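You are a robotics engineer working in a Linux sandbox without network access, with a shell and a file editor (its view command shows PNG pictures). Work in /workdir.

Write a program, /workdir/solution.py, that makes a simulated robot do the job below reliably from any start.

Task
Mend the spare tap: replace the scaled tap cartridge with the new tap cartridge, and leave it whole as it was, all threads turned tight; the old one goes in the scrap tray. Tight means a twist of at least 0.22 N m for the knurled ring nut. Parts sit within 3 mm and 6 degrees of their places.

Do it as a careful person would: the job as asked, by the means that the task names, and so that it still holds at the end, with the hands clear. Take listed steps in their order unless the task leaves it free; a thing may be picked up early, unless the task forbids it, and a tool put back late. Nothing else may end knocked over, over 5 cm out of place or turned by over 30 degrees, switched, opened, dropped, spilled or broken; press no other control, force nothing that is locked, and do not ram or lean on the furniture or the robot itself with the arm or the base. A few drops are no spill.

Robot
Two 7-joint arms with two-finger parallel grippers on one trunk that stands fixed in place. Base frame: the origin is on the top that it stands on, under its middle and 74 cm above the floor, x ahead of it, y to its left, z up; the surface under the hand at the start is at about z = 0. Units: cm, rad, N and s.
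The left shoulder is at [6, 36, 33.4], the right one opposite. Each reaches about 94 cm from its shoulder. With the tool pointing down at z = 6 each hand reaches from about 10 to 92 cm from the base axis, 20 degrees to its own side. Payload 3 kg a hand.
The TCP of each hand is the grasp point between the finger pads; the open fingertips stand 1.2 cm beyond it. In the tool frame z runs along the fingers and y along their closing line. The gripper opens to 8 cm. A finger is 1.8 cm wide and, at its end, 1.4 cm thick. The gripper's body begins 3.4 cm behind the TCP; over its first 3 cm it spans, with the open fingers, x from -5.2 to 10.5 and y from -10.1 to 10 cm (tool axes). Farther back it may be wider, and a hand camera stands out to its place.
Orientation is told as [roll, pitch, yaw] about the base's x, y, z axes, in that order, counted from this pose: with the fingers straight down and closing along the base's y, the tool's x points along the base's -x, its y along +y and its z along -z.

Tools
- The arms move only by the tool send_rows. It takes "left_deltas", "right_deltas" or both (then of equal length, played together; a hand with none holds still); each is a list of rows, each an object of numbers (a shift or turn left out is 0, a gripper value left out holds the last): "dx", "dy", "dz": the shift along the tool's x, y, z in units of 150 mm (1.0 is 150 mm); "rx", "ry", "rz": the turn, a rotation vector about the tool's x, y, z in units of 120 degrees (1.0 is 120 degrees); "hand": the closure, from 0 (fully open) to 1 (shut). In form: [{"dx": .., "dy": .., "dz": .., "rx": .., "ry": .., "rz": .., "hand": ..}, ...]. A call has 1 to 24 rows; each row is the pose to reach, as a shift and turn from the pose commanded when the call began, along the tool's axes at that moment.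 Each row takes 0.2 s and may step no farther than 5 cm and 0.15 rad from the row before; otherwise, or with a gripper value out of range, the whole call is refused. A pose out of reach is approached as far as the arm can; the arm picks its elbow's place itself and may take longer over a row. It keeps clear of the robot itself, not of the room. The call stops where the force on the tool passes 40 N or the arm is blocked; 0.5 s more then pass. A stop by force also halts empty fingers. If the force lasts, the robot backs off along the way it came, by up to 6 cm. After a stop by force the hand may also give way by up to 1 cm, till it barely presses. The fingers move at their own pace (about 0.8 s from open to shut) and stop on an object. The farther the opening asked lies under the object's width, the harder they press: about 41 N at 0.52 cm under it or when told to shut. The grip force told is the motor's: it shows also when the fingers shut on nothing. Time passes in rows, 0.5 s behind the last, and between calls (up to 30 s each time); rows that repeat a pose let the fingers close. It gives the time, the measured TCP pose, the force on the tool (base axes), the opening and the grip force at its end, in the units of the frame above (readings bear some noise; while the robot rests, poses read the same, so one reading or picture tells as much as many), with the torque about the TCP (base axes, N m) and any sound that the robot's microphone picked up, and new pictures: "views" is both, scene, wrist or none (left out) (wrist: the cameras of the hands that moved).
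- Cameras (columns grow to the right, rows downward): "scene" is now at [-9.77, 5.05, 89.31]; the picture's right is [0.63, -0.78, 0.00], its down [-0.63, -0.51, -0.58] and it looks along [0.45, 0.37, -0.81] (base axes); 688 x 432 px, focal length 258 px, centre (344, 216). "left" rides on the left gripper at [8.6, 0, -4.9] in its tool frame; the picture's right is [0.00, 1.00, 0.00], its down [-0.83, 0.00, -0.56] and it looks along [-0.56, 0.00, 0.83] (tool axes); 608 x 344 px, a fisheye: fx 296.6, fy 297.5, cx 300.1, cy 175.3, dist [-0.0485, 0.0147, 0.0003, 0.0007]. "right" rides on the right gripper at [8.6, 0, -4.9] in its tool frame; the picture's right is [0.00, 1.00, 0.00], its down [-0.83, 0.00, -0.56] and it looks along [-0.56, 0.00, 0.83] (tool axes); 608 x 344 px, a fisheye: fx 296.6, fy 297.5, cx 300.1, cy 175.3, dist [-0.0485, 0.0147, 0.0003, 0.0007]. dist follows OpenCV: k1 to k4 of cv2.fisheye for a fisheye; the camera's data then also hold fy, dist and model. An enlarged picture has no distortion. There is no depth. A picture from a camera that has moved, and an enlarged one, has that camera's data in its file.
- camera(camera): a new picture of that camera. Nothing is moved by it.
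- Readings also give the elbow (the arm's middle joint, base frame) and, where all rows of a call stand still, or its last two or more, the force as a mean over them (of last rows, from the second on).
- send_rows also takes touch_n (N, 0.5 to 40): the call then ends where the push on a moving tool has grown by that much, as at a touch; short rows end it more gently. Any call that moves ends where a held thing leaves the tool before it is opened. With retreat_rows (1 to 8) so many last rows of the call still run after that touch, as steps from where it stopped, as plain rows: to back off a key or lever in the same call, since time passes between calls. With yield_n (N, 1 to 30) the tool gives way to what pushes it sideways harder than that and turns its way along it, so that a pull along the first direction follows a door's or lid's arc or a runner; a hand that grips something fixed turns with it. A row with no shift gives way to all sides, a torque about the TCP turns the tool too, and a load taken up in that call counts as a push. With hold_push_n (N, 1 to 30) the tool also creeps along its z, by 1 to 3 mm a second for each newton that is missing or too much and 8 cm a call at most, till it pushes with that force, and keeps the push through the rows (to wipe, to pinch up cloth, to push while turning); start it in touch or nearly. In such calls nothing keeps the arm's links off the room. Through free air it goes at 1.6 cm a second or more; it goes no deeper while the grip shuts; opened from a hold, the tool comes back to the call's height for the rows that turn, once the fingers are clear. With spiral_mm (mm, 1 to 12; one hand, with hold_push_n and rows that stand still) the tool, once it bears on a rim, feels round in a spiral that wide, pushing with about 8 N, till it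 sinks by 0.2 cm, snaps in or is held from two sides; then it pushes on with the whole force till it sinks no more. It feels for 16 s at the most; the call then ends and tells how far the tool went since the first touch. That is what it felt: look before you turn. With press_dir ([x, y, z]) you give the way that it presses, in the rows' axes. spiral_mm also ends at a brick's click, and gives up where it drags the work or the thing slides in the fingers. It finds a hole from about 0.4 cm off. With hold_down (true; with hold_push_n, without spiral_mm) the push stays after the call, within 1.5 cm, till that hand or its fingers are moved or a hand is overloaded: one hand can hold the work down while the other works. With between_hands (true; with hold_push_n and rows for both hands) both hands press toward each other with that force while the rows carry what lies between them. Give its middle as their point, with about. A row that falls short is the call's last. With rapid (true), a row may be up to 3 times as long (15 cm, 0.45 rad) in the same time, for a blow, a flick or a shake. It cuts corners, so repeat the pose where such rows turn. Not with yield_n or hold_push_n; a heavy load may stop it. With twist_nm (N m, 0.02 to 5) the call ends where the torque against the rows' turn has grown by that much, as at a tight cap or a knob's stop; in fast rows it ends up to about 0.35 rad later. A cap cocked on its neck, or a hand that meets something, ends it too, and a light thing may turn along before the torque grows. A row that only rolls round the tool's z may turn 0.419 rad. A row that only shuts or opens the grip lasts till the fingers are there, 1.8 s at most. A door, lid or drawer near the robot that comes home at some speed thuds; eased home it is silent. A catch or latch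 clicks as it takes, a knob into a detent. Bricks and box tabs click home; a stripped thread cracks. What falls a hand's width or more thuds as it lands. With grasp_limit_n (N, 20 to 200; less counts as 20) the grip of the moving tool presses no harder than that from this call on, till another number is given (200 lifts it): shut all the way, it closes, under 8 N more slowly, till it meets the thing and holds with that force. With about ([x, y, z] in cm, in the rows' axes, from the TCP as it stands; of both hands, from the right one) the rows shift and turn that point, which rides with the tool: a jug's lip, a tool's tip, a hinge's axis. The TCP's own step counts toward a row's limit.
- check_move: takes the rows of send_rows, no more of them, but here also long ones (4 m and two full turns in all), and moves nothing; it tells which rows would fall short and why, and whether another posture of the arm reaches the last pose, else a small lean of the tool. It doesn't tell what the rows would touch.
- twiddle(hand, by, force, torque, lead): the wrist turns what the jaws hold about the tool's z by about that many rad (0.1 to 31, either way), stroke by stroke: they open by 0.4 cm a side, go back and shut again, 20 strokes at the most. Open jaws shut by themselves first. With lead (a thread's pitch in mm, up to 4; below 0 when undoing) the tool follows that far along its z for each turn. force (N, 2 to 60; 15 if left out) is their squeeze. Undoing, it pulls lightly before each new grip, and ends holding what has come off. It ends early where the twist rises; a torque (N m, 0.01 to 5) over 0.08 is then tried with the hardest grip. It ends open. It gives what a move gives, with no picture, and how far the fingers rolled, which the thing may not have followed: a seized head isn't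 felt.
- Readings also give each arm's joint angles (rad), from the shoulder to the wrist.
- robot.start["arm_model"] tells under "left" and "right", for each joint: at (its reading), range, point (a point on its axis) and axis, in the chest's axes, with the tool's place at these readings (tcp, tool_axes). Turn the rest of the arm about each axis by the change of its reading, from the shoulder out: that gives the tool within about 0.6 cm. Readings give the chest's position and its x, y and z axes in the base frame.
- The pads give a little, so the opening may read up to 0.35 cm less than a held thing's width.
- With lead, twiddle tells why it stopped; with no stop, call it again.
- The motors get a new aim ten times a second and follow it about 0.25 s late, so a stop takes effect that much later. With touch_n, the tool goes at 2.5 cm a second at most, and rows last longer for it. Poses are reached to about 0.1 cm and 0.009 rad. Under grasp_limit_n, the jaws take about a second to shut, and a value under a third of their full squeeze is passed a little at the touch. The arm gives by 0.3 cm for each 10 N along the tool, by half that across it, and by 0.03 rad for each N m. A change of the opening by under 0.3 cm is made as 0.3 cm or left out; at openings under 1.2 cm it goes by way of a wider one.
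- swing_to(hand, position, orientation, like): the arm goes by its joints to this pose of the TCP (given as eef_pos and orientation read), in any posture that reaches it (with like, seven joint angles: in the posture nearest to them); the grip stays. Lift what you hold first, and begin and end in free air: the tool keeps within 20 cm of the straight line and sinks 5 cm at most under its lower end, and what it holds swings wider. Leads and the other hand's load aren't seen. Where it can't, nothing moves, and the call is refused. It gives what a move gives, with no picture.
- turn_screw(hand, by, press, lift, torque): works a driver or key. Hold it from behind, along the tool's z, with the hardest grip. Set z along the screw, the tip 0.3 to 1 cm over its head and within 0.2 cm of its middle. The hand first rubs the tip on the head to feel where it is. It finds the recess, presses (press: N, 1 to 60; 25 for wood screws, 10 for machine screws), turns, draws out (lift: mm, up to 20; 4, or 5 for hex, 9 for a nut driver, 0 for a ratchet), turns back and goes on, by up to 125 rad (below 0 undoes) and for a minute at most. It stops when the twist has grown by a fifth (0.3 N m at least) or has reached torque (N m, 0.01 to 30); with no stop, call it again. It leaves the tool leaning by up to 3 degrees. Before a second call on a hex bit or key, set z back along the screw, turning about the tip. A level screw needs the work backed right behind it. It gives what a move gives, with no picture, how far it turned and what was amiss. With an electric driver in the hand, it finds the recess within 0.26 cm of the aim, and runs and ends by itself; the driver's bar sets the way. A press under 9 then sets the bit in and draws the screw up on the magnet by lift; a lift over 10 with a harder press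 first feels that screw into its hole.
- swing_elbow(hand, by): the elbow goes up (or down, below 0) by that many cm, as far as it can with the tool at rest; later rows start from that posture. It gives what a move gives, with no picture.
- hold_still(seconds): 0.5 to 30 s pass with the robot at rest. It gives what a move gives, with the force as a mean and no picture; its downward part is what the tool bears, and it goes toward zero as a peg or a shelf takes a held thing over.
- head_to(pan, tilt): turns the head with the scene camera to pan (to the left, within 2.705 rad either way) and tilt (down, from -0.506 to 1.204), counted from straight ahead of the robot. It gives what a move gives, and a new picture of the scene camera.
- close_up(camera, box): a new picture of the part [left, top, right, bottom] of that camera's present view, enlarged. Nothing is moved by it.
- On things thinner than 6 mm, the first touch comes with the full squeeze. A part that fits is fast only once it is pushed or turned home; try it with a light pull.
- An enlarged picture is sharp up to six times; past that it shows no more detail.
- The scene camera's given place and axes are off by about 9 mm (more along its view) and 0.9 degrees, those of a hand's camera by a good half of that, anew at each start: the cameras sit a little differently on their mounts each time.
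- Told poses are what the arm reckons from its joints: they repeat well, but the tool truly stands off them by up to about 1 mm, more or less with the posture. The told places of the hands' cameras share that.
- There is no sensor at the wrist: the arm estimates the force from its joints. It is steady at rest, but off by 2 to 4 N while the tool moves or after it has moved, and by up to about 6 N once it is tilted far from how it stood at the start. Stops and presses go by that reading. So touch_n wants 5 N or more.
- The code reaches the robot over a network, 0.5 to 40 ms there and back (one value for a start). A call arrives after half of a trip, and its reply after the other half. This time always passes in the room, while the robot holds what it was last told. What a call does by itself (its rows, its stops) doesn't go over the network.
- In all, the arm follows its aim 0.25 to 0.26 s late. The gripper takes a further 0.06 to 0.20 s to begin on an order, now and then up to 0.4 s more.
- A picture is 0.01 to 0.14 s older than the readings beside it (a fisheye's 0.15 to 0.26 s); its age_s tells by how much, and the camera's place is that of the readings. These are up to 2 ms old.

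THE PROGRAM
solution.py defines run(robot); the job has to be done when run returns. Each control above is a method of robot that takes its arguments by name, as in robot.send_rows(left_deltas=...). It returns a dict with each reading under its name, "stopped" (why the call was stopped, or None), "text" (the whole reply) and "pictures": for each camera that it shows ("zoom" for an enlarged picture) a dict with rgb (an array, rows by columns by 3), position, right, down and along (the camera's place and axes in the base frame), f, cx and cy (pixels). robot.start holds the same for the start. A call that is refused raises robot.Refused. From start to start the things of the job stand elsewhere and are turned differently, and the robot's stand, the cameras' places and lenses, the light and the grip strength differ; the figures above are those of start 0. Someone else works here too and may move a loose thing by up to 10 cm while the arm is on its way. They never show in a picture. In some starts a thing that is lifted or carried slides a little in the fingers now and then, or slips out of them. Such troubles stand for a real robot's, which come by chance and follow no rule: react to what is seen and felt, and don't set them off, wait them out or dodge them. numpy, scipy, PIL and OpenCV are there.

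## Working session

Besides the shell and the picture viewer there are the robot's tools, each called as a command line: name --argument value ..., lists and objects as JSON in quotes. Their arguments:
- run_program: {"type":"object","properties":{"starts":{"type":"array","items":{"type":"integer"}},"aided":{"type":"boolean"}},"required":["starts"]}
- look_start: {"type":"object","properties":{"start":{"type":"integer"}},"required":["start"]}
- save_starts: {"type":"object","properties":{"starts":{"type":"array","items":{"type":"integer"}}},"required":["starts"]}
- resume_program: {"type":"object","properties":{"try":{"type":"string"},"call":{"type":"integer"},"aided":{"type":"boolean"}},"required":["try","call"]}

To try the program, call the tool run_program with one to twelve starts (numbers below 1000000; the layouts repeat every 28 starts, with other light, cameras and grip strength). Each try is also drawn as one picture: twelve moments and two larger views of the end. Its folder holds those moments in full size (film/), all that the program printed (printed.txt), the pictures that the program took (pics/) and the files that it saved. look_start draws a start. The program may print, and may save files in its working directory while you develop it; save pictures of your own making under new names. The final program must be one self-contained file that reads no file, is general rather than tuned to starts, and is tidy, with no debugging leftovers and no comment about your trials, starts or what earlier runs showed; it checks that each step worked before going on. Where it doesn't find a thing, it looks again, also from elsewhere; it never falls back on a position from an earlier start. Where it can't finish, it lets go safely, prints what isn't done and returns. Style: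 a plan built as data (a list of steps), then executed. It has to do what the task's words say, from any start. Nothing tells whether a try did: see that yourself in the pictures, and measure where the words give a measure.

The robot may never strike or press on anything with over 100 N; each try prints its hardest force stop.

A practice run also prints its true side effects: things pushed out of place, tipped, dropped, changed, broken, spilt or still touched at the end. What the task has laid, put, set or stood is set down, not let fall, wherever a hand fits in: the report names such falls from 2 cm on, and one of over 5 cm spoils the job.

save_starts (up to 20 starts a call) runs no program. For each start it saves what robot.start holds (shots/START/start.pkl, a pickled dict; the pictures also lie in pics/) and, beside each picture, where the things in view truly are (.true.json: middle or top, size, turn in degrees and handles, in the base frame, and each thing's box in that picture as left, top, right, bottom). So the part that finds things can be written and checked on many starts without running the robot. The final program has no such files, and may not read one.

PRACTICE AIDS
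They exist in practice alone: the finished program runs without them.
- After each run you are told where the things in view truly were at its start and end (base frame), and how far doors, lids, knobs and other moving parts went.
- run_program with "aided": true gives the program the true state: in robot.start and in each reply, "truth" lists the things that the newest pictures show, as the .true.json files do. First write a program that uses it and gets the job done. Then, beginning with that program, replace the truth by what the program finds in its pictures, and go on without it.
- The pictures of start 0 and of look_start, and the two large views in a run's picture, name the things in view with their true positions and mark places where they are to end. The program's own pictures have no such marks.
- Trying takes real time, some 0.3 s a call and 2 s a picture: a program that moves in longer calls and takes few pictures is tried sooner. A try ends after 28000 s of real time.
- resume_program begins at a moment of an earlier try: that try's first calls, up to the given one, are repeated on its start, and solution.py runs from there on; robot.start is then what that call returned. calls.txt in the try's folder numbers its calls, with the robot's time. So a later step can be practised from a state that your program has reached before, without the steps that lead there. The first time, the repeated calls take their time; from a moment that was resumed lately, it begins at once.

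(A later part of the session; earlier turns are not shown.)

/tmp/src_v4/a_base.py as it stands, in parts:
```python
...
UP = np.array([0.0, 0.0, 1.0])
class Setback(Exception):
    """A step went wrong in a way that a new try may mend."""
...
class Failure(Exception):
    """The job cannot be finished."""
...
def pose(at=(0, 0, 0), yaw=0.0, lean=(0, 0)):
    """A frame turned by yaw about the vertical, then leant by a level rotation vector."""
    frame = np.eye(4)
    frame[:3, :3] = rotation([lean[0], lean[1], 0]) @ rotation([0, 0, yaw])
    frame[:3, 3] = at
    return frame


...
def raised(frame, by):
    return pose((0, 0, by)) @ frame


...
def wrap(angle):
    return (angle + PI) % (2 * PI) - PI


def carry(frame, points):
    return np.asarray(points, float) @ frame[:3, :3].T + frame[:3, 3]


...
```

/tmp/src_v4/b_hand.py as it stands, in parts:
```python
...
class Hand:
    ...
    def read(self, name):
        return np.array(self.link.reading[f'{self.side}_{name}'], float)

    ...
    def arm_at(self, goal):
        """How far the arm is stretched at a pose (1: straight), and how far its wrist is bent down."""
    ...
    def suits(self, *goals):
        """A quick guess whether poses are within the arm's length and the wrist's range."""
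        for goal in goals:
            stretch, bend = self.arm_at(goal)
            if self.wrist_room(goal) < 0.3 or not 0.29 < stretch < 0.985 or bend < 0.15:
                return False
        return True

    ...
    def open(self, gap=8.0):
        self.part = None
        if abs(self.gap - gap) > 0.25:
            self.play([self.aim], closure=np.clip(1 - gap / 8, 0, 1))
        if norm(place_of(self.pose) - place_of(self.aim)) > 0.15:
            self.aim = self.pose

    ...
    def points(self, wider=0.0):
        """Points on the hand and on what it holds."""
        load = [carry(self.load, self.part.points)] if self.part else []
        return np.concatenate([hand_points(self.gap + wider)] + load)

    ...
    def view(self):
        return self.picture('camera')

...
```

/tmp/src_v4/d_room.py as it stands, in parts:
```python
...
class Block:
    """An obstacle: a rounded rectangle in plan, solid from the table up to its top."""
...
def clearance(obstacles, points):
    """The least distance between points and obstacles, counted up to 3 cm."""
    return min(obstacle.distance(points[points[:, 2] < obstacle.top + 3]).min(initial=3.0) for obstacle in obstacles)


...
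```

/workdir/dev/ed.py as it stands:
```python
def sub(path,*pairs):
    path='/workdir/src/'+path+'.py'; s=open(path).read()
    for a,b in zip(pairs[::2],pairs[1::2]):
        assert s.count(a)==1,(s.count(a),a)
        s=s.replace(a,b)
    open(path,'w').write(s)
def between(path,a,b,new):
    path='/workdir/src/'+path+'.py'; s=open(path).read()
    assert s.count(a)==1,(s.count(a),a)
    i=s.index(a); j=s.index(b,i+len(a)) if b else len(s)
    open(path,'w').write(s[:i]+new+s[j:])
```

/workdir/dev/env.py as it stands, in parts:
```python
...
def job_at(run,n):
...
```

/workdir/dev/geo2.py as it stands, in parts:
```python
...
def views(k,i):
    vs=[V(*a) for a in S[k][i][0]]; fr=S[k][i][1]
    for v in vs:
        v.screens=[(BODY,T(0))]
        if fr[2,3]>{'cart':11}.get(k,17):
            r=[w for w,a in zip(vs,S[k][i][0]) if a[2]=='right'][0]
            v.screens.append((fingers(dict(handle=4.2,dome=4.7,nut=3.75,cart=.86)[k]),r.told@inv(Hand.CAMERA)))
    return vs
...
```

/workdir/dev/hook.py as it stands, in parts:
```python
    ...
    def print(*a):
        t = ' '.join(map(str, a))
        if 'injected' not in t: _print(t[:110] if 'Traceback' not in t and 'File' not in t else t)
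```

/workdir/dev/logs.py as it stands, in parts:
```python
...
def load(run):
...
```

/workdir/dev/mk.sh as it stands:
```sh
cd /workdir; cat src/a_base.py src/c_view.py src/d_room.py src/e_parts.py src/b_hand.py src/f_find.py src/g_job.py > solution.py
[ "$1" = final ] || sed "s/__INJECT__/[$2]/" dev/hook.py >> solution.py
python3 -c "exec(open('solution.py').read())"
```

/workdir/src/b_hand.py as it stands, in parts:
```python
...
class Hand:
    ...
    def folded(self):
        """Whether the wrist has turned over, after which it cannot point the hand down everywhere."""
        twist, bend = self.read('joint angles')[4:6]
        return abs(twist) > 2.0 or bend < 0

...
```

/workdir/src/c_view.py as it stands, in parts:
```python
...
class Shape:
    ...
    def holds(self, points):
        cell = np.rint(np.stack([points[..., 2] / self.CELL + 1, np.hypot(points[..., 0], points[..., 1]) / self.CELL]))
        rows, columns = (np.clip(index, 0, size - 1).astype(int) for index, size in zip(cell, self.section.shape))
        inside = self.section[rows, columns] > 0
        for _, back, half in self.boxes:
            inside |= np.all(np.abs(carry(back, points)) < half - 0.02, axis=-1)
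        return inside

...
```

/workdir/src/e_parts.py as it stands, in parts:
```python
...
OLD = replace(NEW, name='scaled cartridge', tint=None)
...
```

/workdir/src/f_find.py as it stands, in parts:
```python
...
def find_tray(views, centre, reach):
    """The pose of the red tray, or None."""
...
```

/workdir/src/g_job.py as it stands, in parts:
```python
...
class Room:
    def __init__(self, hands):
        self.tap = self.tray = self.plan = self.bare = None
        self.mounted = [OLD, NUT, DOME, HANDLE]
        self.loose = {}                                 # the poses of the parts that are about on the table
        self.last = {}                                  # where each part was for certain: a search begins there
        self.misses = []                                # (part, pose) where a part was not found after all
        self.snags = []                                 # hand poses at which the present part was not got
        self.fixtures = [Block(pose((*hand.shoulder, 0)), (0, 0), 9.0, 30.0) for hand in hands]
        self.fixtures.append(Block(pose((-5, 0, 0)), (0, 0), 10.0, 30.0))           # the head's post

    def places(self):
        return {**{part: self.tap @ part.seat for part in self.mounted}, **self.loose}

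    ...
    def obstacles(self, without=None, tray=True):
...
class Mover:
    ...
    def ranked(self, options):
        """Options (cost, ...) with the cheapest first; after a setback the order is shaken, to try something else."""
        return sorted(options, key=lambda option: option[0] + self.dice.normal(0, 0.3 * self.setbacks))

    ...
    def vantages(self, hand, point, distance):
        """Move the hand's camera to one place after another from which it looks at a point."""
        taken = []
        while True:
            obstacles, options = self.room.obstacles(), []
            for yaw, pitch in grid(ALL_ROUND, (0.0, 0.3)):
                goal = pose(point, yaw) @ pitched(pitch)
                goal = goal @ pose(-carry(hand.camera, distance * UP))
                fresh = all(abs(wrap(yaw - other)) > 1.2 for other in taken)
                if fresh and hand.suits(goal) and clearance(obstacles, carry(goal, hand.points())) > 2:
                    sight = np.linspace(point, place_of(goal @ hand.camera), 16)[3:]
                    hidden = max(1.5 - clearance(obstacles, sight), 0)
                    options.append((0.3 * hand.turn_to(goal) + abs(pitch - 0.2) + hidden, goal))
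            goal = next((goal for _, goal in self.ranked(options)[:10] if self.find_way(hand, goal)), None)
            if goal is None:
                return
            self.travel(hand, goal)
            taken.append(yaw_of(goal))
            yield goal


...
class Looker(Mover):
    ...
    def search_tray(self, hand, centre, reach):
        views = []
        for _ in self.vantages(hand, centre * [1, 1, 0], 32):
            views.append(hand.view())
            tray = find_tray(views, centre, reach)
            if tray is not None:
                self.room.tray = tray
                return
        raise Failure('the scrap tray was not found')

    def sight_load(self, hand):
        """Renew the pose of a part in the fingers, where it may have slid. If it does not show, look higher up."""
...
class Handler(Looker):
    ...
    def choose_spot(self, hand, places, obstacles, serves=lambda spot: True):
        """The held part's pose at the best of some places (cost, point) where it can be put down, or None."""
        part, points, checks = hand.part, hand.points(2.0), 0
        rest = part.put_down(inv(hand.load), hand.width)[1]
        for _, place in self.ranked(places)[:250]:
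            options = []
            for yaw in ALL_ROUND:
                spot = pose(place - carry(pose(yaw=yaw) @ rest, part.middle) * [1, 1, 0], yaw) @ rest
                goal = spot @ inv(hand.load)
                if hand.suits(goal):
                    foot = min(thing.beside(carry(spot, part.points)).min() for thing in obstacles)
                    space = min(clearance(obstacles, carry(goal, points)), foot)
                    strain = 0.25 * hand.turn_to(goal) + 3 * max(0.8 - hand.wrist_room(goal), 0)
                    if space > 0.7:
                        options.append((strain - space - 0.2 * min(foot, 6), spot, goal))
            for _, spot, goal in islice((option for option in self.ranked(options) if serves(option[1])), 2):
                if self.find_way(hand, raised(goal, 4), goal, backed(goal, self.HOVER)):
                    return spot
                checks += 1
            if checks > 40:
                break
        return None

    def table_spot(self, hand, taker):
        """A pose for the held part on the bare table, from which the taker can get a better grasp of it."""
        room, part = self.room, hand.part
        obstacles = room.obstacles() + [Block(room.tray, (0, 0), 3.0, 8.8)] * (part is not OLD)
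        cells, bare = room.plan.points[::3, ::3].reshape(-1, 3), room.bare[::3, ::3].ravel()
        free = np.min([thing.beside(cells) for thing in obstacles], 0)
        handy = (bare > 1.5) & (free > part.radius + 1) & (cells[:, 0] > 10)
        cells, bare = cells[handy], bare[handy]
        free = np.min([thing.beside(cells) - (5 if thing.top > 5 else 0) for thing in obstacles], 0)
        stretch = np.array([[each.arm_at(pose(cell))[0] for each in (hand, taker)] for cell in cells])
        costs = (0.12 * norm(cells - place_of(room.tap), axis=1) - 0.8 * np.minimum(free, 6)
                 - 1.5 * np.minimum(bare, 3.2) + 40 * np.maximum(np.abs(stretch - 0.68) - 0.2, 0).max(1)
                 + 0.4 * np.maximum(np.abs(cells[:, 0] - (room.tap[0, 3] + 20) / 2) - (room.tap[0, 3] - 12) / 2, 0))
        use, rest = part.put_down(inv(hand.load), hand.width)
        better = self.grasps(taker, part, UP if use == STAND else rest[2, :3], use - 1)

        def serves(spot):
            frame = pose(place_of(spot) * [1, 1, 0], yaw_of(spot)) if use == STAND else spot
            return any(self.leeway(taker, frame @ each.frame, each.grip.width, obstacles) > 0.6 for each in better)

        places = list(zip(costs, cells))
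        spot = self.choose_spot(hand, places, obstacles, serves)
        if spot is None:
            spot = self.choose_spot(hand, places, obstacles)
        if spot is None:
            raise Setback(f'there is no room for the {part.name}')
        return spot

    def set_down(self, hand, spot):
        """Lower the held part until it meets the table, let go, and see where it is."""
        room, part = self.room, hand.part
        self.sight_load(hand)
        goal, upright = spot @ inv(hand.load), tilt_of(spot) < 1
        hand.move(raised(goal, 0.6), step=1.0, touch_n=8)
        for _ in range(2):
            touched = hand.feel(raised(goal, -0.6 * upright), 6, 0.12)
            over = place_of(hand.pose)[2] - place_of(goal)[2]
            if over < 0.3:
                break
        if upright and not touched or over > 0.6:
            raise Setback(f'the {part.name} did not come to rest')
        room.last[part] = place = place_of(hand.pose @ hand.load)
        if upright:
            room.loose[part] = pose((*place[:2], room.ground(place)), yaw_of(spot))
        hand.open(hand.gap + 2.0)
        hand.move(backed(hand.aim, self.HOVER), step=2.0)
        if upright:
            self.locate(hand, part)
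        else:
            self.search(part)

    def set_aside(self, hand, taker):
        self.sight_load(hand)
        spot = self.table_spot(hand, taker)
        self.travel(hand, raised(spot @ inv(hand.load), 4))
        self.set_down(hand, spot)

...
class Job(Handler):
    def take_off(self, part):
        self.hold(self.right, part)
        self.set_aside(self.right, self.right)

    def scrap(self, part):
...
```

```bash
cd /workdir && cp -r src /tmp/src_v5 && python3 - <<'E'
exec(open('dev/ed.py').read())
sub('b_hand','''        """Whether the wrist has turned over, after which it cannot point the hand down everywhere."""
        twist, bend = self.read('joint angles')[4:6]
        return abs(twist) > 2.0 or bend < 0''','''        """Whether shoulder or wrist has turned over, after which the arm reaches less and swings wider."""
        upper_twist, _, lower_twist, bend = self.read('joint angles')[2:6]
        return abs(upper_twist) > 1.55 or abs(lower_twist) > 2.0 or bend < 0''')
sub('g_job','''        """Move the hand's camera to one place after another from which it looks at a point."""
        taken = []''','''        """Move the hand's camera to one place after another from which it sees a point, past what the hand holds."""
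        taken, sightline = [], np.array([0.55, 0, 0.85]) if hand.part else UP''',
'''goal = goal @ pose(-carry(hand.camera, distance * UP))
                fresh = all(abs(wrap(yaw - other)) > 1.2 for other in taken)
                if fresh and hand.suits(goal) and clearance(obstacles, carry(goal, hand.points())) > 2:''',
'''goal = goal @ pose(-carry(hand.camera, distance * sightline))
                fresh = all(abs(wrap(yaw - other)) > 1.2 for other in taken)
                easy = hand.suits(goal) and hand.arm_at(goal)[0] > 0.42
                if fresh and easy and clearance(obstacles, carry(goal, hand.points())) > 2:''',
'''        views = []
        for _ in self.vantages(hand, centre * [1, 1, 0], 32):
            views.append(hand.view())
            tray = find_tray(views, centre, reach)
            if tray is not None:
                self.room.tray = tray
                return
        raise Failure('the scrap tray was not found')''',
'''        views = [hand.view() for _ in islice(self.vantages(hand, centre * [1, 1, 0], 34), 3)]
        tray = find_tray(views, centre, reach) if views else None
        if tray is None:
            raise Setback('the scrap tray was not found')
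        self.room.tray = tray''',
'''        for _, place in self.ranked(places)[:250]:''','''        places = self.ranked(places)
        for _, place in places[:60] + places[60:700:3]:''',
'''    def table_spot(self, hand, taker):''','''    def table_spot(self, hand, taker, foreseen=()):''',
'''        obstacles = room.obstacles() + [Block(room.tray, (0, 0), 3.0, 8.8)] * (part is not OLD)''',
'''        obstacles = [*room.obstacles(), *foreseen]''',
'''(cells[:, 0] > 10)
''','''(cells[:, 0] > 10) & (cells[:, 0] < room.tap[0, 3] + 12)
''',
'''raised(goal, -0.6 * upright)''','''raised(goal, -0.9 * upright)''',
'''    def set_aside(self, hand, taker):
        self.sight_load(hand)
        spot = self.table_spot(hand, taker)''','''    def set_aside(self, hand, taker, foreseen=()):
        self.sight_load(hand)
        spot = self.table_spot(hand, taker, foreseen)''',
'''        self.set_aside(self.right, self.right)
''','''        scrapped = Block(self.room.tray, (0, 0), 3.0, 8.8)
        self.set_aside(self.right, self.right, foreseen=[scrapped])
''',
'''Block(pose((-5, 0, 0)), (0, 0), 10.0, 30.0))           #''','''Block(pose((-5, 0, 0)), (0, 0), 8.0, 30.0))            #''')
E
sh dev/mk.sh; python3 - <<'E'
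exec(open('/workdir/dev/env.py').read())
import time
# stretch against q4
L=load('029_start6'); job=job_at('029_start6',300)
R=[]
for r in L[::7]:
    if 'right_eef_pos' in r['reply']:
        job.link.reading=r['reply']; R.append((r['reply']['right_joint angles'][3],job.right.arm_at(job.right.pose)[0]))
R=np.array(sorted(R)); print(R[::8].T)
E
```

```text
[[1.07 1.62 1.66 1.88 2.02 2.15 2.31 2.38 2.43 2.49 2.55 2.63 2.76]
 [0.95 0.82 0.83 0.76 0.72 0.65 0.58 0.56 0.55 0.51 0.51 0.44 0.36]]
```

run_program --starts '[56,57,58,59,60,61,62,63,64,65,66,67]' --aided true

```text
start 56: the program ran to its end; ended at 580 s after 413 calls; force stops 0; side effects: none; picture: runs/031_start56/film.png
truly, at the start (base frame, cm): new tap cartridge middle [24.6, 32.5, 4.2], turned -102.0 degrees; tap handle middle [35.5, 28.9, 15.0], turned -90.0 degrees; dome cover middle [35.5, 25.5, 12.3], turned -90.0 degrees; scrap tray top [22.8, 11.2, 0.4], turned 11.0 degrees; pump unit middle [52.5, -9.5, 7.6], turned -90.0 degrees; turned pump stand middle [52.5, -9.5, 5.0], turned -90.0 degrees; soap flask middle [43.5, -11.5, 5.6], turned -90.0 degrees; leaflet middle [57.6, 20.7, 13.3], turned -103.0 degrees; brush pot middle [28.5, -3.0, 2.4], turned -90.0 degrees; pump collar middle [35.0, -13.0, 1.0], turned -90.0 degrees; rail bow middle [52.4, -31.0, 7.5], turned -90.0 degrees; filter housing middle [39.1, 69.0, 6.9], turned -90.0 degrees; filter housing middle [30.3, 69.0, 6.9], turned -90.0 degrees; pump head middle [27.0, -13.8, 1.1], turned -90.0 degrees; filter housing middle [21.5, 69.0, 6.9], turned -90.0 degrees; scrap tray middle [22.8, 11.2, 1.1], turned 11.0 degrees
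truly, at the end (base frame, cm): new tap cartridge middle [35.3, 25.6, 10.8], turned -90.0 degrees; tap handle middle [35.5, 28.9, 15.0], turned -90.0 degrees; dome cover middle [35.5, 25.5, 12.3], turned 6.0 degrees; scaled tap cartridge middle [22.4, 11.0, 4.6], turned -90.0 degrees; scrap tray top [22.8, 11.2, 0.4], turned 11.0 degrees; pump unit middle [52.5, -9.5, 7.6], turned -90.0 degrees; rail bow middle [52.4, -31.0, 7.5], turned -90.0 degrees; soap flask middle [43.5, -11.5, 5.6], turned -90.0 degrees; turned pump stand middle [52.5, -9.5, 5.0], turned -90.0 degrees; filter housing middle [30.3, 69.0, 6.9], turned -90.0 degrees; filter housing middle [21.5, 69.0, 6.9], turned -90.0 degrees; filter housing middle [39.1, 69.0, 6.9], turned -90.0 degrees; leaflet middle [67.9, -29.5, 13.3], turned -90.0 degrees; pump collar middle [35.0, -13.0, 1.0], turned -90.0 degrees
The tap is mended.
real 1032

start 57: the program ran to its end; ended at 743 s after 515 calls; force stops 0; side effects: none; picture: runs/031_start57/film.png
truly, at the start (base frame, cm): new tap cartridge middle [24.5, 35.3, 4.2], turned -129.0 degrees; tap handle middle [35.5, 28.9, 15.0], turned -90.0 degrees; dome cover middle [35.5, 25.5, 12.3], turned -90.0 degrees; scrap tray top [23.6, 15.0, 0.4], turned -15.0 degrees; pump unit middle [52.5, -9.5, 7.6], turned -90.0 degrees; turned pump stand middle [52.5, -9.5, 5.0], turned -90.0 degrees; soap flask middle [43.5, -11.5, 5.6], turned -90.0 degrees; leaflet middle [53.8, 30.1, 13.3], turned -103.0 degrees; brush pot middle [28.5, -3.0, 2.4], turned -90.0 degrees; pump collar middle [35.0, -13.0, 1.0], turned -90.0 degrees; filter housing middle [39.1, 69.0, 6.9], turned -90.0 degrees; filter housing middle [30.3, 69.0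, 6.9], turned -90.0 degrees; filter housing middle [21.5, 69.0, 6.9], turned -90.0 degrees; rail bow middle [52.4, -31.0, 7.5], turned -90.0 degrees
truly, at the end (base frame, cm): new tap cartridge middle [35.4, 25.5, 10.8], turned -90.0 degrees; tap handle middle [35.5, 28.8, 15.0], turned -90.0 degrees; dome cover middle [35.5, 25.5, 12.3], turned 130.0 degrees; scaled tap cartridge middle [23.3, 14.8, 4.6], turned -90.0 degrees; scrap tray top [23.6, 15.0, 0.4], turned -15.0 degrees; pump unit middle [52.5, -9.5, 7.6], turned -90.0 degrees; rail bow middle [52.4, -31.0, 7.5], turned -90.0 degrees; soap flask middle [43.5, -11.5, 5.6], turned -90.0 degrees; turned pump stand middle [52.5, -9.5, 5.0], turned -90.0 degrees; filter housing middle [30.3, 69.0, 6.9], turned -90.0 degrees; filter housing middle [21.5, 69.0, 6.9], turned -90.0 degrees; filter housing middle [39.1, 69.0, 6.9], turned -90.0 degrees; leaflet middle [67.9, -29.5, 13.3], turned -90.0 degrees; pump collar middle [35.0, -13.0, 1.0], turned -90.0 degrees
put the new cartridge in: the new cartridge left the fingers
DRAG new ca 250 [19.4, 28.8, 1.6] t90 -> [19.9, 27.0, 1.6] t90 [np.float64(4.5)]
put the new cartridge in: the new cartridge left the fingers
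put the new cartridge in: the right hand was held up: out of reach
The tap is mended.
real 1202

start 58: the program ran to its end; ended at 464 s after 355 calls; force stops 0; side effects: none; picture: runs/031_start58/film.png
truly, at the start (base frame, cm): new tap cartridge middle [24.4, 41.7, 4.2], turned -99.0 degrees; tap handle middle [35.5, 28.9, 15.0], turned -90.0 degrees; dome cover middle [35.5, 25.5, 12.3], turned -90.0 degrees; scrap tray top [20.5, 28.4, 0.4], turned -90.0 degrees; pump unit middle [52.5, -9.5, 7.6], turned -90.0 degrees; leaflet middle [54.8, 26.4, 13.3], turned -82.0 degrees; filter housing middle [39.1, 69.0, 6.9], turned -90.0 degrees; turned pump stand middle [52.5, -9.5, 5.0], turned -90.0 degrees; soap flask middle [43.5, -11.5, 5.6], turned -90.0 degrees; filter housing middle [30.3, 69.0, 6.9], turned -90.0 degrees; filter housing middle [21.5, 69.0, 6.9], turned -90.0 degrees; brush pot middle [28.5, -3.0, 2.4], turned -90.0 degrees
truly, at the end (base frame, cm): new tap cartridge middle [35.3, 25.5, 10.8], turned -90.0 degrees; tap handle middle [35.5, 28.9, 15.0], turned -90.0 degrees; dome cover middle [35.5, 25.5, 12.3], turned -64.0 degrees; scaled tap cartridge middle [20.8, 25.0, 4.6], turned 60.0 degrees; scrap tray top [20.5, 28.4, 0.4], turned -90.0 degrees; pump unit middle [52.5, -9.5, 7.6], turned -90.0 degrees; rail bow middle [52.4, -31.0, 7.5], turned -90.0 degrees; soap flask middle [43.5, -11.5, 5.6], turned -90.0 degrees; turned pump stand middle [52.5, -9.5, 5.0], turned -90.0 degrees; filter housing middle [30.3, 69.0, 6.9], turned -90.0 degrees; leaflet middle [67.9, -29.5, 13.3], turned -90.0 degrees; filter housing middle [21.5, 69.0, 6.9], turned -90.0 degrees; filter housing middle [39.1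, 69.0, 6.9], turned -90.0 degrees; pump collar middle [35.0, -13.0, 1.0], turned -90.0 degrees
The tap is mended.
real 751

start 59: the program ran to its end; ended at 854 s after 591 calls; force stops 0; side effects: none; picture: runs/031_start59/film.png
truly, at the start (base frame, cm): new tap cartridge middle [41.3, 35.1, 4.2], turned 161.0 degrees; tap handle middle [35.5, 28.9, 15.0], turned -90.0 degrees; dome cover middle [35.5, 25.5, 12.3], turned -90.0 degrees; scrap tray top [18.7, 13.1, 0.4], turned 30.0 degrees; pump unit middle [52.5, -9.5, 7.6], turned -90.0 degrees; leaflet middle [60.4, 34.9, 13.3], turned -89.0 degrees; filter housing middle [39.1, 69.0, 6.9], turned -90.0 degrees; turned pump stand middle [52.5, -9.5, 5.0], turned -90.0 degrees; soap flask middle [43.5, -11.5, 5.6], turned -90.0 degrees; filter housing middle [30.3, 69.0, 6.9], turned -90.0 degrees; filter housing middle [21.5, 69.0, 6.9], turned -90.0 degrees
truly, at the end (base frame, cm): new tap cartridge middle [35.3, 25.5, 10.8], turned -89.0 degrees; tap handle middle [35.4, 28.8, 15.0], turned -89.0 degrees; dome cover middle [35.5, 25.5, 12.3], turned 2.0 degrees; scaled tap cartridge middle [17.8, 12.7, 4.6], turned -60.0 degrees; scrap tray top [18.4, 13.0, 0.4], turned 30.0 degrees; pump unit middle [52.5, -9.5, 7.6], turned -90.0 degrees; rail bow middle [52.4, -31.0, 7.5], turned -90.0 degrees; soap flask middle [43.5, -11.5, 5.6], turned -90.0 degrees; turned pump stand middle [52.5, -9.5, 5.0], turned -90.0 degrees; filter housing middle [30.3, 69.0, 6.9], turned -90.0 degrees; filter housing middle [21.5, 69.0, 6.9], turned -90.0 degrees; filter housing middle [39.1, 69.0, 6.9], turned -90.0 degrees; leaflet middle [67.9, -29.5, 13.3], turned -90.0 degrees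; pump collar middle [35.0, -13.0, 1.0], turned -90.0 degrees
take the handle off: the handle left the fingers
take the handle off: the handle left the fingers
take the handle off: the handle left the fingers
screw the ring nut on tight: the ring nut has been moved
The tap is mended.
real 1289

start 60: the program ran to its end; ended at 570 s after 413 calls; force stops 0; side effects: none; picture: runs/031_start60/film.png
truly, at the start (base frame, cm): new tap cartridge middle [22.2, 26.4, 4.2], turned 131.0 degrees; tap handle middle [35.5, 28.9, 15.0], turned -90.0 degrees; dome cover middle [35.5, 25.5, 12.3], turned -90.0 degrees; scrap tray top [32.0, 11.0, 0.4], turned 2.0 degrees; pump unit middle [52.5, -9.5, 7.6], turned -90.0 degrees; turned pump stand middle [52.5, -9.5, 5.0], turned -90.0 degrees; soap flask middle [43.5, -11.5, 5.6], turned -90.0 degrees; leaflet middle [56.0, 26.9, 13.3], turned -82.0 degrees; filter housing middle [39.1, 69.0, 6.9], turned -90.0 degrees; filter housing middle [30.3, 69.0, 6.9], turned -90.0 degrees; scrap tray middle [32.0, 11.0, 1.1], turned 2.0 degrees; brush pot middle [28.5, -3.0, 2.4], turned -90.0 degrees; pump collar middle [35.0, -13.0, 1.0], turned -90.0 degrees; filter housing middle [21.5, 69.0, 6.9], turned -90.0 degrees
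truly, at the end (base frame, cm): new tap cartridge middle [35.4, 25.5, 10.8], turned -89.0 degrees; tap handle middle [35.5, 28.9, 15.0], turned -89.0 degrees; dome cover middle [35.5, 25.5, 12.3], turned -123.0 degrees; scaled tap cartridge middle [32.1, 10.6, 4.6], turned -60.0 degrees; scrap tray top [32.0, 11.0, 0.4], turned 2.0 degrees; pump unit middle [52.5, -9.5, 7.6], turned -90.0 degrees; rail bow middle [52.4, -31.0, 7.5], turned -90.0 degrees; soap flask middle [43.5, -11.5, 5.6], turned -90.0 degrees; turned pump stand middle [52.5, -9.5, 5.0], turned -90.0 degrees; filter housing middle [30.3, 69.0, 6.9], turned -90.0 degrees; filter housing middle [21.5, 69.0, 6.9], turned -90.0 degrees; leaflet middle [67.9, -29.5, 13.3], turned -90.0 degrees; filter housing middle [39.1, 69.0, 6.9], turned -90.0 degrees; pump collar middle [35.0, -13.0, 1.0], turned -90.0 degrees
put the scaled cartridge in the scrap tray: the scaled cartridge left the fingers
The tap is mended.
real 960

start 61: the program ran to its end; ended at 466 s after 313 calls; force stops 0; side effects: none; picture: runs/031_start61/film.png
truly, at the start (base frame, cm): new tap cartridge middle [32.5, 51.4, 4.2], turned -68.0 degrees; tap handle middle [35.5, 38.9, 15.0], turned -90.0 degrees; dome cover middle [35.5, 35.5, 12.3], turned -90.0 degrees; scrap tray top [18.7, 25.0, 0.4], turned 14.0 degrees; pump unit middle [52.5, 0.5, 7.6], turned -90.0 degrees; soap flask middle [43.5, -1.5, 5.6], turned -90.0 degrees; turned pump stand middle [52.5, 0.5, 5.0], turned -90.0 degrees; rail bow middle [52.4, -21.0, 7.5], turned -90.0 degrees
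truly, at the end (base frame, cm): new tap cartridge middle [32.5, 51.4, 4.2], turned -68.0 degrees; tap handle middle [33.9, 17.6, 1.7], turned 60.0 degrees; knurled ring nut middle [14.7, 11.4, 1.2], turned -5.0 degrees; dome cover middle [43.0, 23.6, 1.1], turned -151.0 degrees; scaled tap cartridge middle [20.7, 25.3, 4.6], turned 60.0 degrees; scrap tray top [18.7, 25.0, 0.4], turned 14.0 degrees; rail bow middle [52.4, -21.0, 7.5], turned -90.0 degrees; pump unit middle [52.5, 0.5, 7.6], turned -90.0 degrees; soap flask middle [43.5, -1.5, 5.6], turned -90.0 degrees; leaflet middle [67.9, -19.5, 13.3], turned -90.0 degrees; turned pump stand middle [52.5, 0.5, 5.0], turned -90.0 degrees; long drilled block middle [52.5, -21.0, 1.7], turned -90.0 degrees; caddy base middle [40.6, -19.5, 2.7], turned -90.0 degrees; filter housing middle [30.3, 79.0, 6.9], turned -90.0 degrees; pump collar middle [35.0, -3.0, 1.0], turned -90.0 degrees; filter housing middle [21.5, 79.0, 6.9], turned -90.0 degrees
take the handle off: the handle left the fingers
take the handle off: the handle has been moved
put the new cartridge in: the left camera did not find the tap
put the new cartridge in: the left camera did not find the tap
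put the new cartridge in: the left camera did not find the tap
put the new cartridge in: the left camera did not find the tap
put the new cartridge in: the left camera did not find the tap
put the new cartridge in: the left camera did not find the tap
Stopped: it went wrong too often. Not done: put the new cartridge in; screw the ring nut on tight; press the dome cover on; put the handle on; take the hands away
real 798

start 62: the program ran to its end; ended at 646 s after 434 calls; force stops 5, the hardest at 40 N; side effects: none; picture: runs/031_start62/film.png
truly, at the start (base frame, cm): new tap cartridge middle [30.6, 36.1, 4.2], turned -149.0 degrees; tap handle middle [35.5, 28.9, 15.0], turned -90.0 degrees; dome cover middle [35.5, 25.5, 12.3], turned -90.0 degrees; scrap tray top [19.9, 23.1, 0.4], turned -90.0 degrees; pump unit middle [52.5, -9.5, 7.6], turned -90.0 degrees; filter housing middle [39.1, 69.0, 6.9], turned -90.0 degrees; turned pump stand middle [52.5, -9.5, 5.0], turned -90.0 degrees; soap flask middle [43.5, -11.5, 5.6], turned -90.0 degrees; filter housing middle [30.3, 69.0, 6.9], turned -90.0 degrees; leaflet middle [56.6, 25.9, 13.3], turned -96.0 degrees; filter housing middle [21.5, 69.0, 6.9], turned -90.0 degrees; brush pot middle [28.5, -3.0, 2.4], turned -90.0 degrees; pump collar middle [35.0, -13.0, 1.0], turned -90.0 degrees; rail bow middle [52.4, -31.0, 7.5], turned -90.0 degrees
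truly, at the end (base frame, cm): new tap cartridge middle [35.4, 25.5, 10.8], turned -90.0 degrees; tap handle middle [39.2, 6.8, 1.2], turned 101.0 degrees; knurled ring nut middle [35.5, 25.5, 11.5], turned -158.0 degrees; dome cover middle [35.5, 25.5, 12.3], turned -130.0 degrees; scaled tap cartridge middle [19.7, 23.2, 4.6], turned -120.0 degrees; scrap tray top [19.9, 23.1, 0.4], turned -90.0 degrees; pump unit middle [52.5, -9.5, 7.6], turned -90.0 degrees; rail bow middle [52.4, -31.0, 7.5], turned -90.0 degrees; soap flask middle [43.5, -11.5, 5.6], turned -90.0 degrees; turned pump stand middle [52.5, -9.5, 5.0], turned -90.0 degrees; filter housing middle [30.3, 69.0, 6.9], turned -90.0 degrees; filter housing middle [21.5, 69.0, 6.9], turned -90.0 degrees; filter housing middle [39.1, 69.0, 6.9], turned -90.0 degrees; leaflet middle [67.9, -29.5, 13.3], turned -90.0 degrees; pump collar middle [35.0, -13.0, 1.0], turned -90.0 degrees
put the handle on: the handle left the fingers
DRAG handle 366 [43.0, 13.3, 1.2] t175 -> [39.2, 6.8, 1.2] t175 [np.float64(7.5)]
put the handle on: the right hand was held up: stopped in row 15 (right hand): the force on the tool passed its limit at 40 N (the readings are from after the stop); the commanded pose is now the measured one
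put the handle on: the right hand was held up: stopped in row 4 (right hand): the force on the tool passed its limit at 40 N (the readings are from after the stop); the commanded pose is now the measured one
put the handle on: the right hand was held up: stopped in row 4 (right hand): the force on the tool passed its limit at 40 N (the readings are from after the stop); the commanded pose is now the measured one
put the handle on: the right hand was held up: stopped in row 4 (right hand): the force on the tool passed its limit at 40 N (the readings are from after the stop); the commanded pose is now the measured one
put the handle on: the right hand was held up: stopped in row 4 (right hand): the force on the tool passed its limit at 40 N (the readings are from after the stop); the commanded pose is now the measured one
Stopped: it went wrong too often. Not done: put the handle on; take the hands away
real 1032

start 63: the program ran to its end; ended at 853 s after 586 calls; force stops 0; side effects: none; picture: runs/031_start63/film.png
truly, at the start (base frame, cm): new tap cartridge middle [42.6, 39.9, 4.2], turned -25.0 degrees; tap handle middle [35.5, 28.9, 15.0], turned -90.0 degrees; dome cover middle [35.5, 25.5, 12.3], turned -90.0 degrees; scrap tray top [24.6, 13.8, 0.4], turned -16.0 degrees; filter housing middle [39.1, 69.0, 6.9], turned -90.0 degrees; pump unit middle [52.5, -9.5, 7.6], turned -90.0 degrees; filter housing middle [30.3, 69.0, 6.9], turned -90.0 degrees; leaflet middle [56.8, 17.4, 13.3], turned -89.0 degrees; filter housing middle [21.5, 69.0, 6.9], turned -90.0 degrees; turned pump stand middle [52.5, -9.5, 5.0], turned -90.0 degrees; soap flask middle [43.5, -11.5, 5.6], turned -90.0 degrees; brush pot middle [28.5, -3.0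, 2.4], turned -90.0 degrees; pump collar middle [35.0, -13.0, 1.0], turned -90.0 degrees; scrap tray middle [24.6, 13.8, 1.1], turned -16.0 degrees
truly, at the end (base frame, cm): new tap cartridge middle [35.4, 25.5, 10.8], turned -90.0 degrees; tap handle middle [35.6, 28.9, 15.0], turned -90.0 degrees; dome cover middle [35.5, 25.5, 12.3], turned 50.0 degrees; scaled tap cartridge middle [24.3, 13.8, 4.6], turned -89.0 degrees; scrap tray top [24.5, 13.8, 0.4], turned -16.0 degrees; pump unit middle [52.5, -9.5, 7.6], turned -90.0 degrees; rail bow middle [52.4, -31.0, 7.5], turned -90.0 degrees; soap flask middle [43.5, -11.5, 5.6], turned -90.0 degrees; turned pump stand middle [52.5, -9.5, 5.0], turned -90.0 degrees; filter housing middle [30.3, 69.0, 6.9], turned -90.0 degrees; filter housing middle [21.5, 69.0, 6.9], turned -90.0 degrees; filter housing middle [39.1, 69.0, 6.9], turned -90.0 degrees; leaflet middle [67.9, -29.5, 13.3], turned -90.0 degrees; pump collar middle [35.0, -13.0, 1.0], turned -90.0 degrees; leaflet middle [56.8, 17.4, 13.3], turned -89.0 degrees
put the new cartridge in: the new cartridge left the fingers
put the new cartridge in: the right hand was held up: stopped in row 2 (right hand): the force on the tool changed by as much as was asked; the commanded pose now lies on the row's line, as far along as the tool got
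put the new cartridge in: the right hand was held up: stopped in row 2 (right hand): the force on the tool changed by as much as was asked; the commanded pose now lies on the row's line, as far along as the tool got
The tap is mended.
real 1299

start 64: the program ran to its end; ended at 588 s after 438 calls; force stops 0; side effects: none; picture: runs/031_start64/film.png
truly, at the start (base frame, cm): new tap cartridge middle [23.8, 47.6, 4.2], turned -50.0 degrees; tap handle middle [35.5, 38.9, 15.0], turned -90.0 degrees; dome cover middle [35.5, 35.5, 12.3], turned -90.0 degrees; scrap tray top [32.7, 17.1, 0.4], turned 7.0 degrees; pump unit middle [52.5, 0.5, 7.6], turned -90.0 degrees; soap flask middle [43.5, -1.5, 5.6], turned -90.0 degrees; turned pump stand middle [52.5, 0.5, 5.0], turned -90.0 degrees; leaflet middle [56.8, 30.9, 13.3], turned -90.0 degrees; rail bow middle [52.4, -21.0, 7.5], turned -90.0 degrees
truly, at the end (base frame, cm): new tap cartridge middle [23.8, 47.6, 4.2], turned -50.0 degrees; tap handle middle [35.5, 38.9, 15.0], turned -90.0 degrees; dome cover middle [35.5, 35.5, 12.3], turned -90.0 degrees; scrap tray top [32.7, 17.1, 0.4], turned 7.0 degrees; rail bow middle [52.4, -21.0, 7.5], turned -90.0 degrees; pump unit middle [52.5, 0.5, 7.6], turned -90.0 degrees; soap flask middle [43.5, -1.5, 5.6], turned -90.0 degrees; leaflet middle [67.9, -19.5, 13.3], turned -90.0 degrees; turned pump stand middle [52.5, 0.5, 5.0], turned -90.0 degrees; long drilled block middle [52.5, -21.0, 1.7], turned -90.0 degrees; caddy base middle [40.6, -19.5, 2.7], turned -90.0 degrees; filter housing middle [30.3, 79.0, 6.9], turned -90.0 degrees; pump collar middle [35.0, -3.0, 1.0], turned -90.0 degrees; filter housing middle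 [21.5, 79.0, 6.9], turned -90.0 degrees; filter housing middle [39.1, 79.0, 6.9], turned -90.0 degrees
look the table over: the left camera did not find the tap
look the table over: the left camera did not find the tap
look the table over: the left camera did not find the tap
look the table over: the left camera did not find the tap
look the table over: the left camera did not find the tap
look the table over: the left camera did not find the tap
Stopped: it went wrong too often. Not done: look the table over; take the handle off; take the dome cover off; unscrew the ring nut; put the scaled cartridge in the scrap tray; put the new cartridge in; screw the ring nut on tight; press the dome cover on; put the handle on; take the hands away
real 1038

start 65: the program ran to its end; ended at 423 s after 332 calls; force stops 0; side effects: none; picture: runs/031_start65/film.png
truly, at the start (base frame, cm): new tap cartridge middle [29.7, 37.4, 4.2], turned 118.0 degrees; tap handle middle [35.5, 28.9, 15.0], turned -90.0 degrees; dome cover middle [35.5, 25.5, 12.3], turned -90.0 degrees; scrap tray top [20.9, 19.0, 0.4], turned -8.0 degrees; filter housing middle [39.1, 69.0, 6.9], turned -90.0 degrees; pump unit middle [52.5, -9.5, 7.6], turned -90.0 degrees; filter housing middle [30.3, 69.0, 6.9], turned -90.0 degrees; filter housing middle [21.5, 69.0, 6.9], turned -90.0 degrees; turned pump stand middle [52.5, -9.5, 5.0], turned -90.0 degrees; soap flask middle [43.5, -11.5, 5.6], turned -90.0 degrees; leaflet middle [53.7, 22.4, 13.3], turned -87.0 degrees; rail bow middle [52.4, -31.0, 7.5], turned -90.0 degrees
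truly, at the end (base frame, cm): new tap cartridge middle [35.4, 25.5, 10.8], turned -90.0 degrees; tap handle middle [35.5, 28.8, 15.0], turned -90.0 degrees; dome cover middle [35.5, 25.5, 12.3], turned -73.0 degrees; scaled tap cartridge middle [20.7, 18.9, 4.6], turned -120.0 degrees; scrap tray top [20.9, 19.0, 0.4], turned -8.0 degrees; pump unit middle [52.5, -9.5, 7.6], turned -90.0 degrees; rail bow middle [52.4, -31.0, 7.5], turned -90.0 degrees; soap flask middle [43.5, -11.5, 5.6], turned -90.0 degrees; turned pump stand middle [52.5, -9.5, 5.0], turned -90.0 degrees; filter housing middle [30.3, 69.0, 6.9], turned -90.0 degrees; filter housing middle [21.5, 69.0, 6.9], turned -90.0 degrees; leaflet middle [67.9, -29.5, 13.3], turned -90.0 degrees; filter housing middle [39.1, 69.0, 6.9], turned -90.0 degrees; pump collar middle [35.0, -13.0, 1.0], turned -90.0 degrees
The tap is mended.
real 705

start 66: the program ran to its end; ended at 496 s after 387 calls; force stops 0; side effects: none; picture: runs/031_start66/film.png
truly, at the start (base frame, cm): new tap cartridge middle [23.1, 22.0, 4.2], turned 77.0 degrees; tap handle middle [35.5, 28.9, 15.0], turned -90.0 degrees; dome cover middle [35.5, 25.5, 12.3], turned -90.0 degrees; scrap tray top [36.3, 10.6, 0.4], turned 30.0 degrees; pump unit middle [52.5, -9.5, 7.6], turned -90.0 degrees; filter housing middle [39.1, 69.0, 6.9], turned -90.0 degrees; filter housing middle [30.3, 69.0, 6.9], turned -90.0 degrees; turned pump stand middle [52.5, -9.5, 5.0], turned -90.0 degrees; filter housing middle [21.5, 69.0, 6.9], turned -90.0 degrees; soap flask middle [43.5, -11.5, 5.6], turned -90.0 degrees
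truly, at the end (base frame, cm): new tap cartridge middle [35.4, 25.4, 10.8], turned -89.0 degrees; tap handle middle [35.6, 28.8, 15.0], turned -90.0 degrees; dome cover middle [35.5, 25.5, 12.3], turned 176.0 degrees; scaled tap cartridge middle [36.5, 10.5, 4.6], turned -120.0 degrees; scrap tray top [36.3, 10.6, 0.4], turned 30.0 degrees; pump unit middle [52.5, -9.5, 7.6], turned -90.0 degrees; rail bow middle [52.4, -31.0, 7.5], turned -90.0 degrees; soap flask middle [43.5, -11.5, 5.6], turned -90.0 degrees; turned pump stand middle [52.5, -9.5, 5.0], turned -90.0 degrees; filter housing middle [30.3, 69.0, 6.9], turned -90.0 degrees; filter housing middle [21.5, 69.0, 6.9], turned -90.0 degrees; filter housing middle [39.1, 69.0, 6.9], turned -90.0 degrees; leaflet middle [67.9, -29.5, 13.3], turned -90.0 degrees; pump collar middle [35.0, -13.0, 1.0], turned -90.0 degrees
screw the ring nut on tight: the ring nut has been moved
screw the ring nut on tight: the ring nut left the fingers
The tap is mended.
real 780

start 67: the program ran to its end; ended at 458 s after 352 calls; force stops 0; side effects: none; picture: runs/031_start67/film.png
truly, at the start (base frame, cm): new tap cartridge middle [22.9, 28.0, 4.2], turned -101.0 degrees; tap handle middle [35.5, 28.9, 15.0], turned -90.0 degrees; dome cover middle [35.5, 25.5, 12.3], turned -90.0 degrees; scrap tray top [30.7, 14.0, 0.4], turned -27.0 degrees; pump unit middle [52.5, -9.5, 7.6], turned -90.0 degrees; filter housing middle [39.1, 69.0, 6.9], turned -90.0 degrees; leaflet middle [58.8, 25.4, 13.3], turned -72.0 degrees; turned pump stand middle [52.5, -9.5, 5.0], turned -90.0 degrees; soap flask middle [43.5, -11.5, 5.6], turned -90.0 degrees; filter housing middle [30.3, 69.0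, 6.9], turned -90.0 degrees; filter housing middle [21.5, 69.0, 6.9], turned -90.0 degrees; brush pot middle [28.5, -3.0, 2.4], turned -90.0 degrees; scrap tray middle [30.7, 14.0, 1.1], turned -27.0 degrees; pump collar middle [35.0, -13.0, 1.0], turned -90.0 degrees; rail bow middle [52.4, -31.0, 7.5], turned -90.0 degrees
truly, at the end (base frame, cm): new tap cartridge middle [35.4, 25.5, 10.8], turned -90.0 degrees; tap handle middle [35.6, 28.9, 15.0], turned -90.0 degrees; dome cover middle [35.5, 25.5, 12.3], turned -101.0 degrees; scaled tap cartridge middle [30.7, 13.7, 4.6], turned -60.0 degrees; scrap tray top [30.7, 14.0, 0.4], turned -27.0 degrees; pump unit middle [52.5, -9.5, 7.6], turned -90.0 degrees; rail bow middle [52.4, -31.0, 7.5], turned -90.0 degrees; soap flask middle [43.5, -11.5, 5.6], turned -90.0 degrees; turned pump stand middle [52.5, -9.5, 5.0], turned -90.0 degrees; filter housing middle [30.3, 69.0, 6.9], turned -90.0 degrees; filter housing middle [21.5, 69.0, 6.9], turned -90.0 degrees; filter housing middle [39.1, 69.0, 6.9], turned -90.0 degrees; leaflet middle [67.9, -29.5, 13.3], turned -90.0 degrees; pump collar middle [35.0, -13.0, 1.0], turned -90.0 degrees
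The tap is mended.
real 776
```

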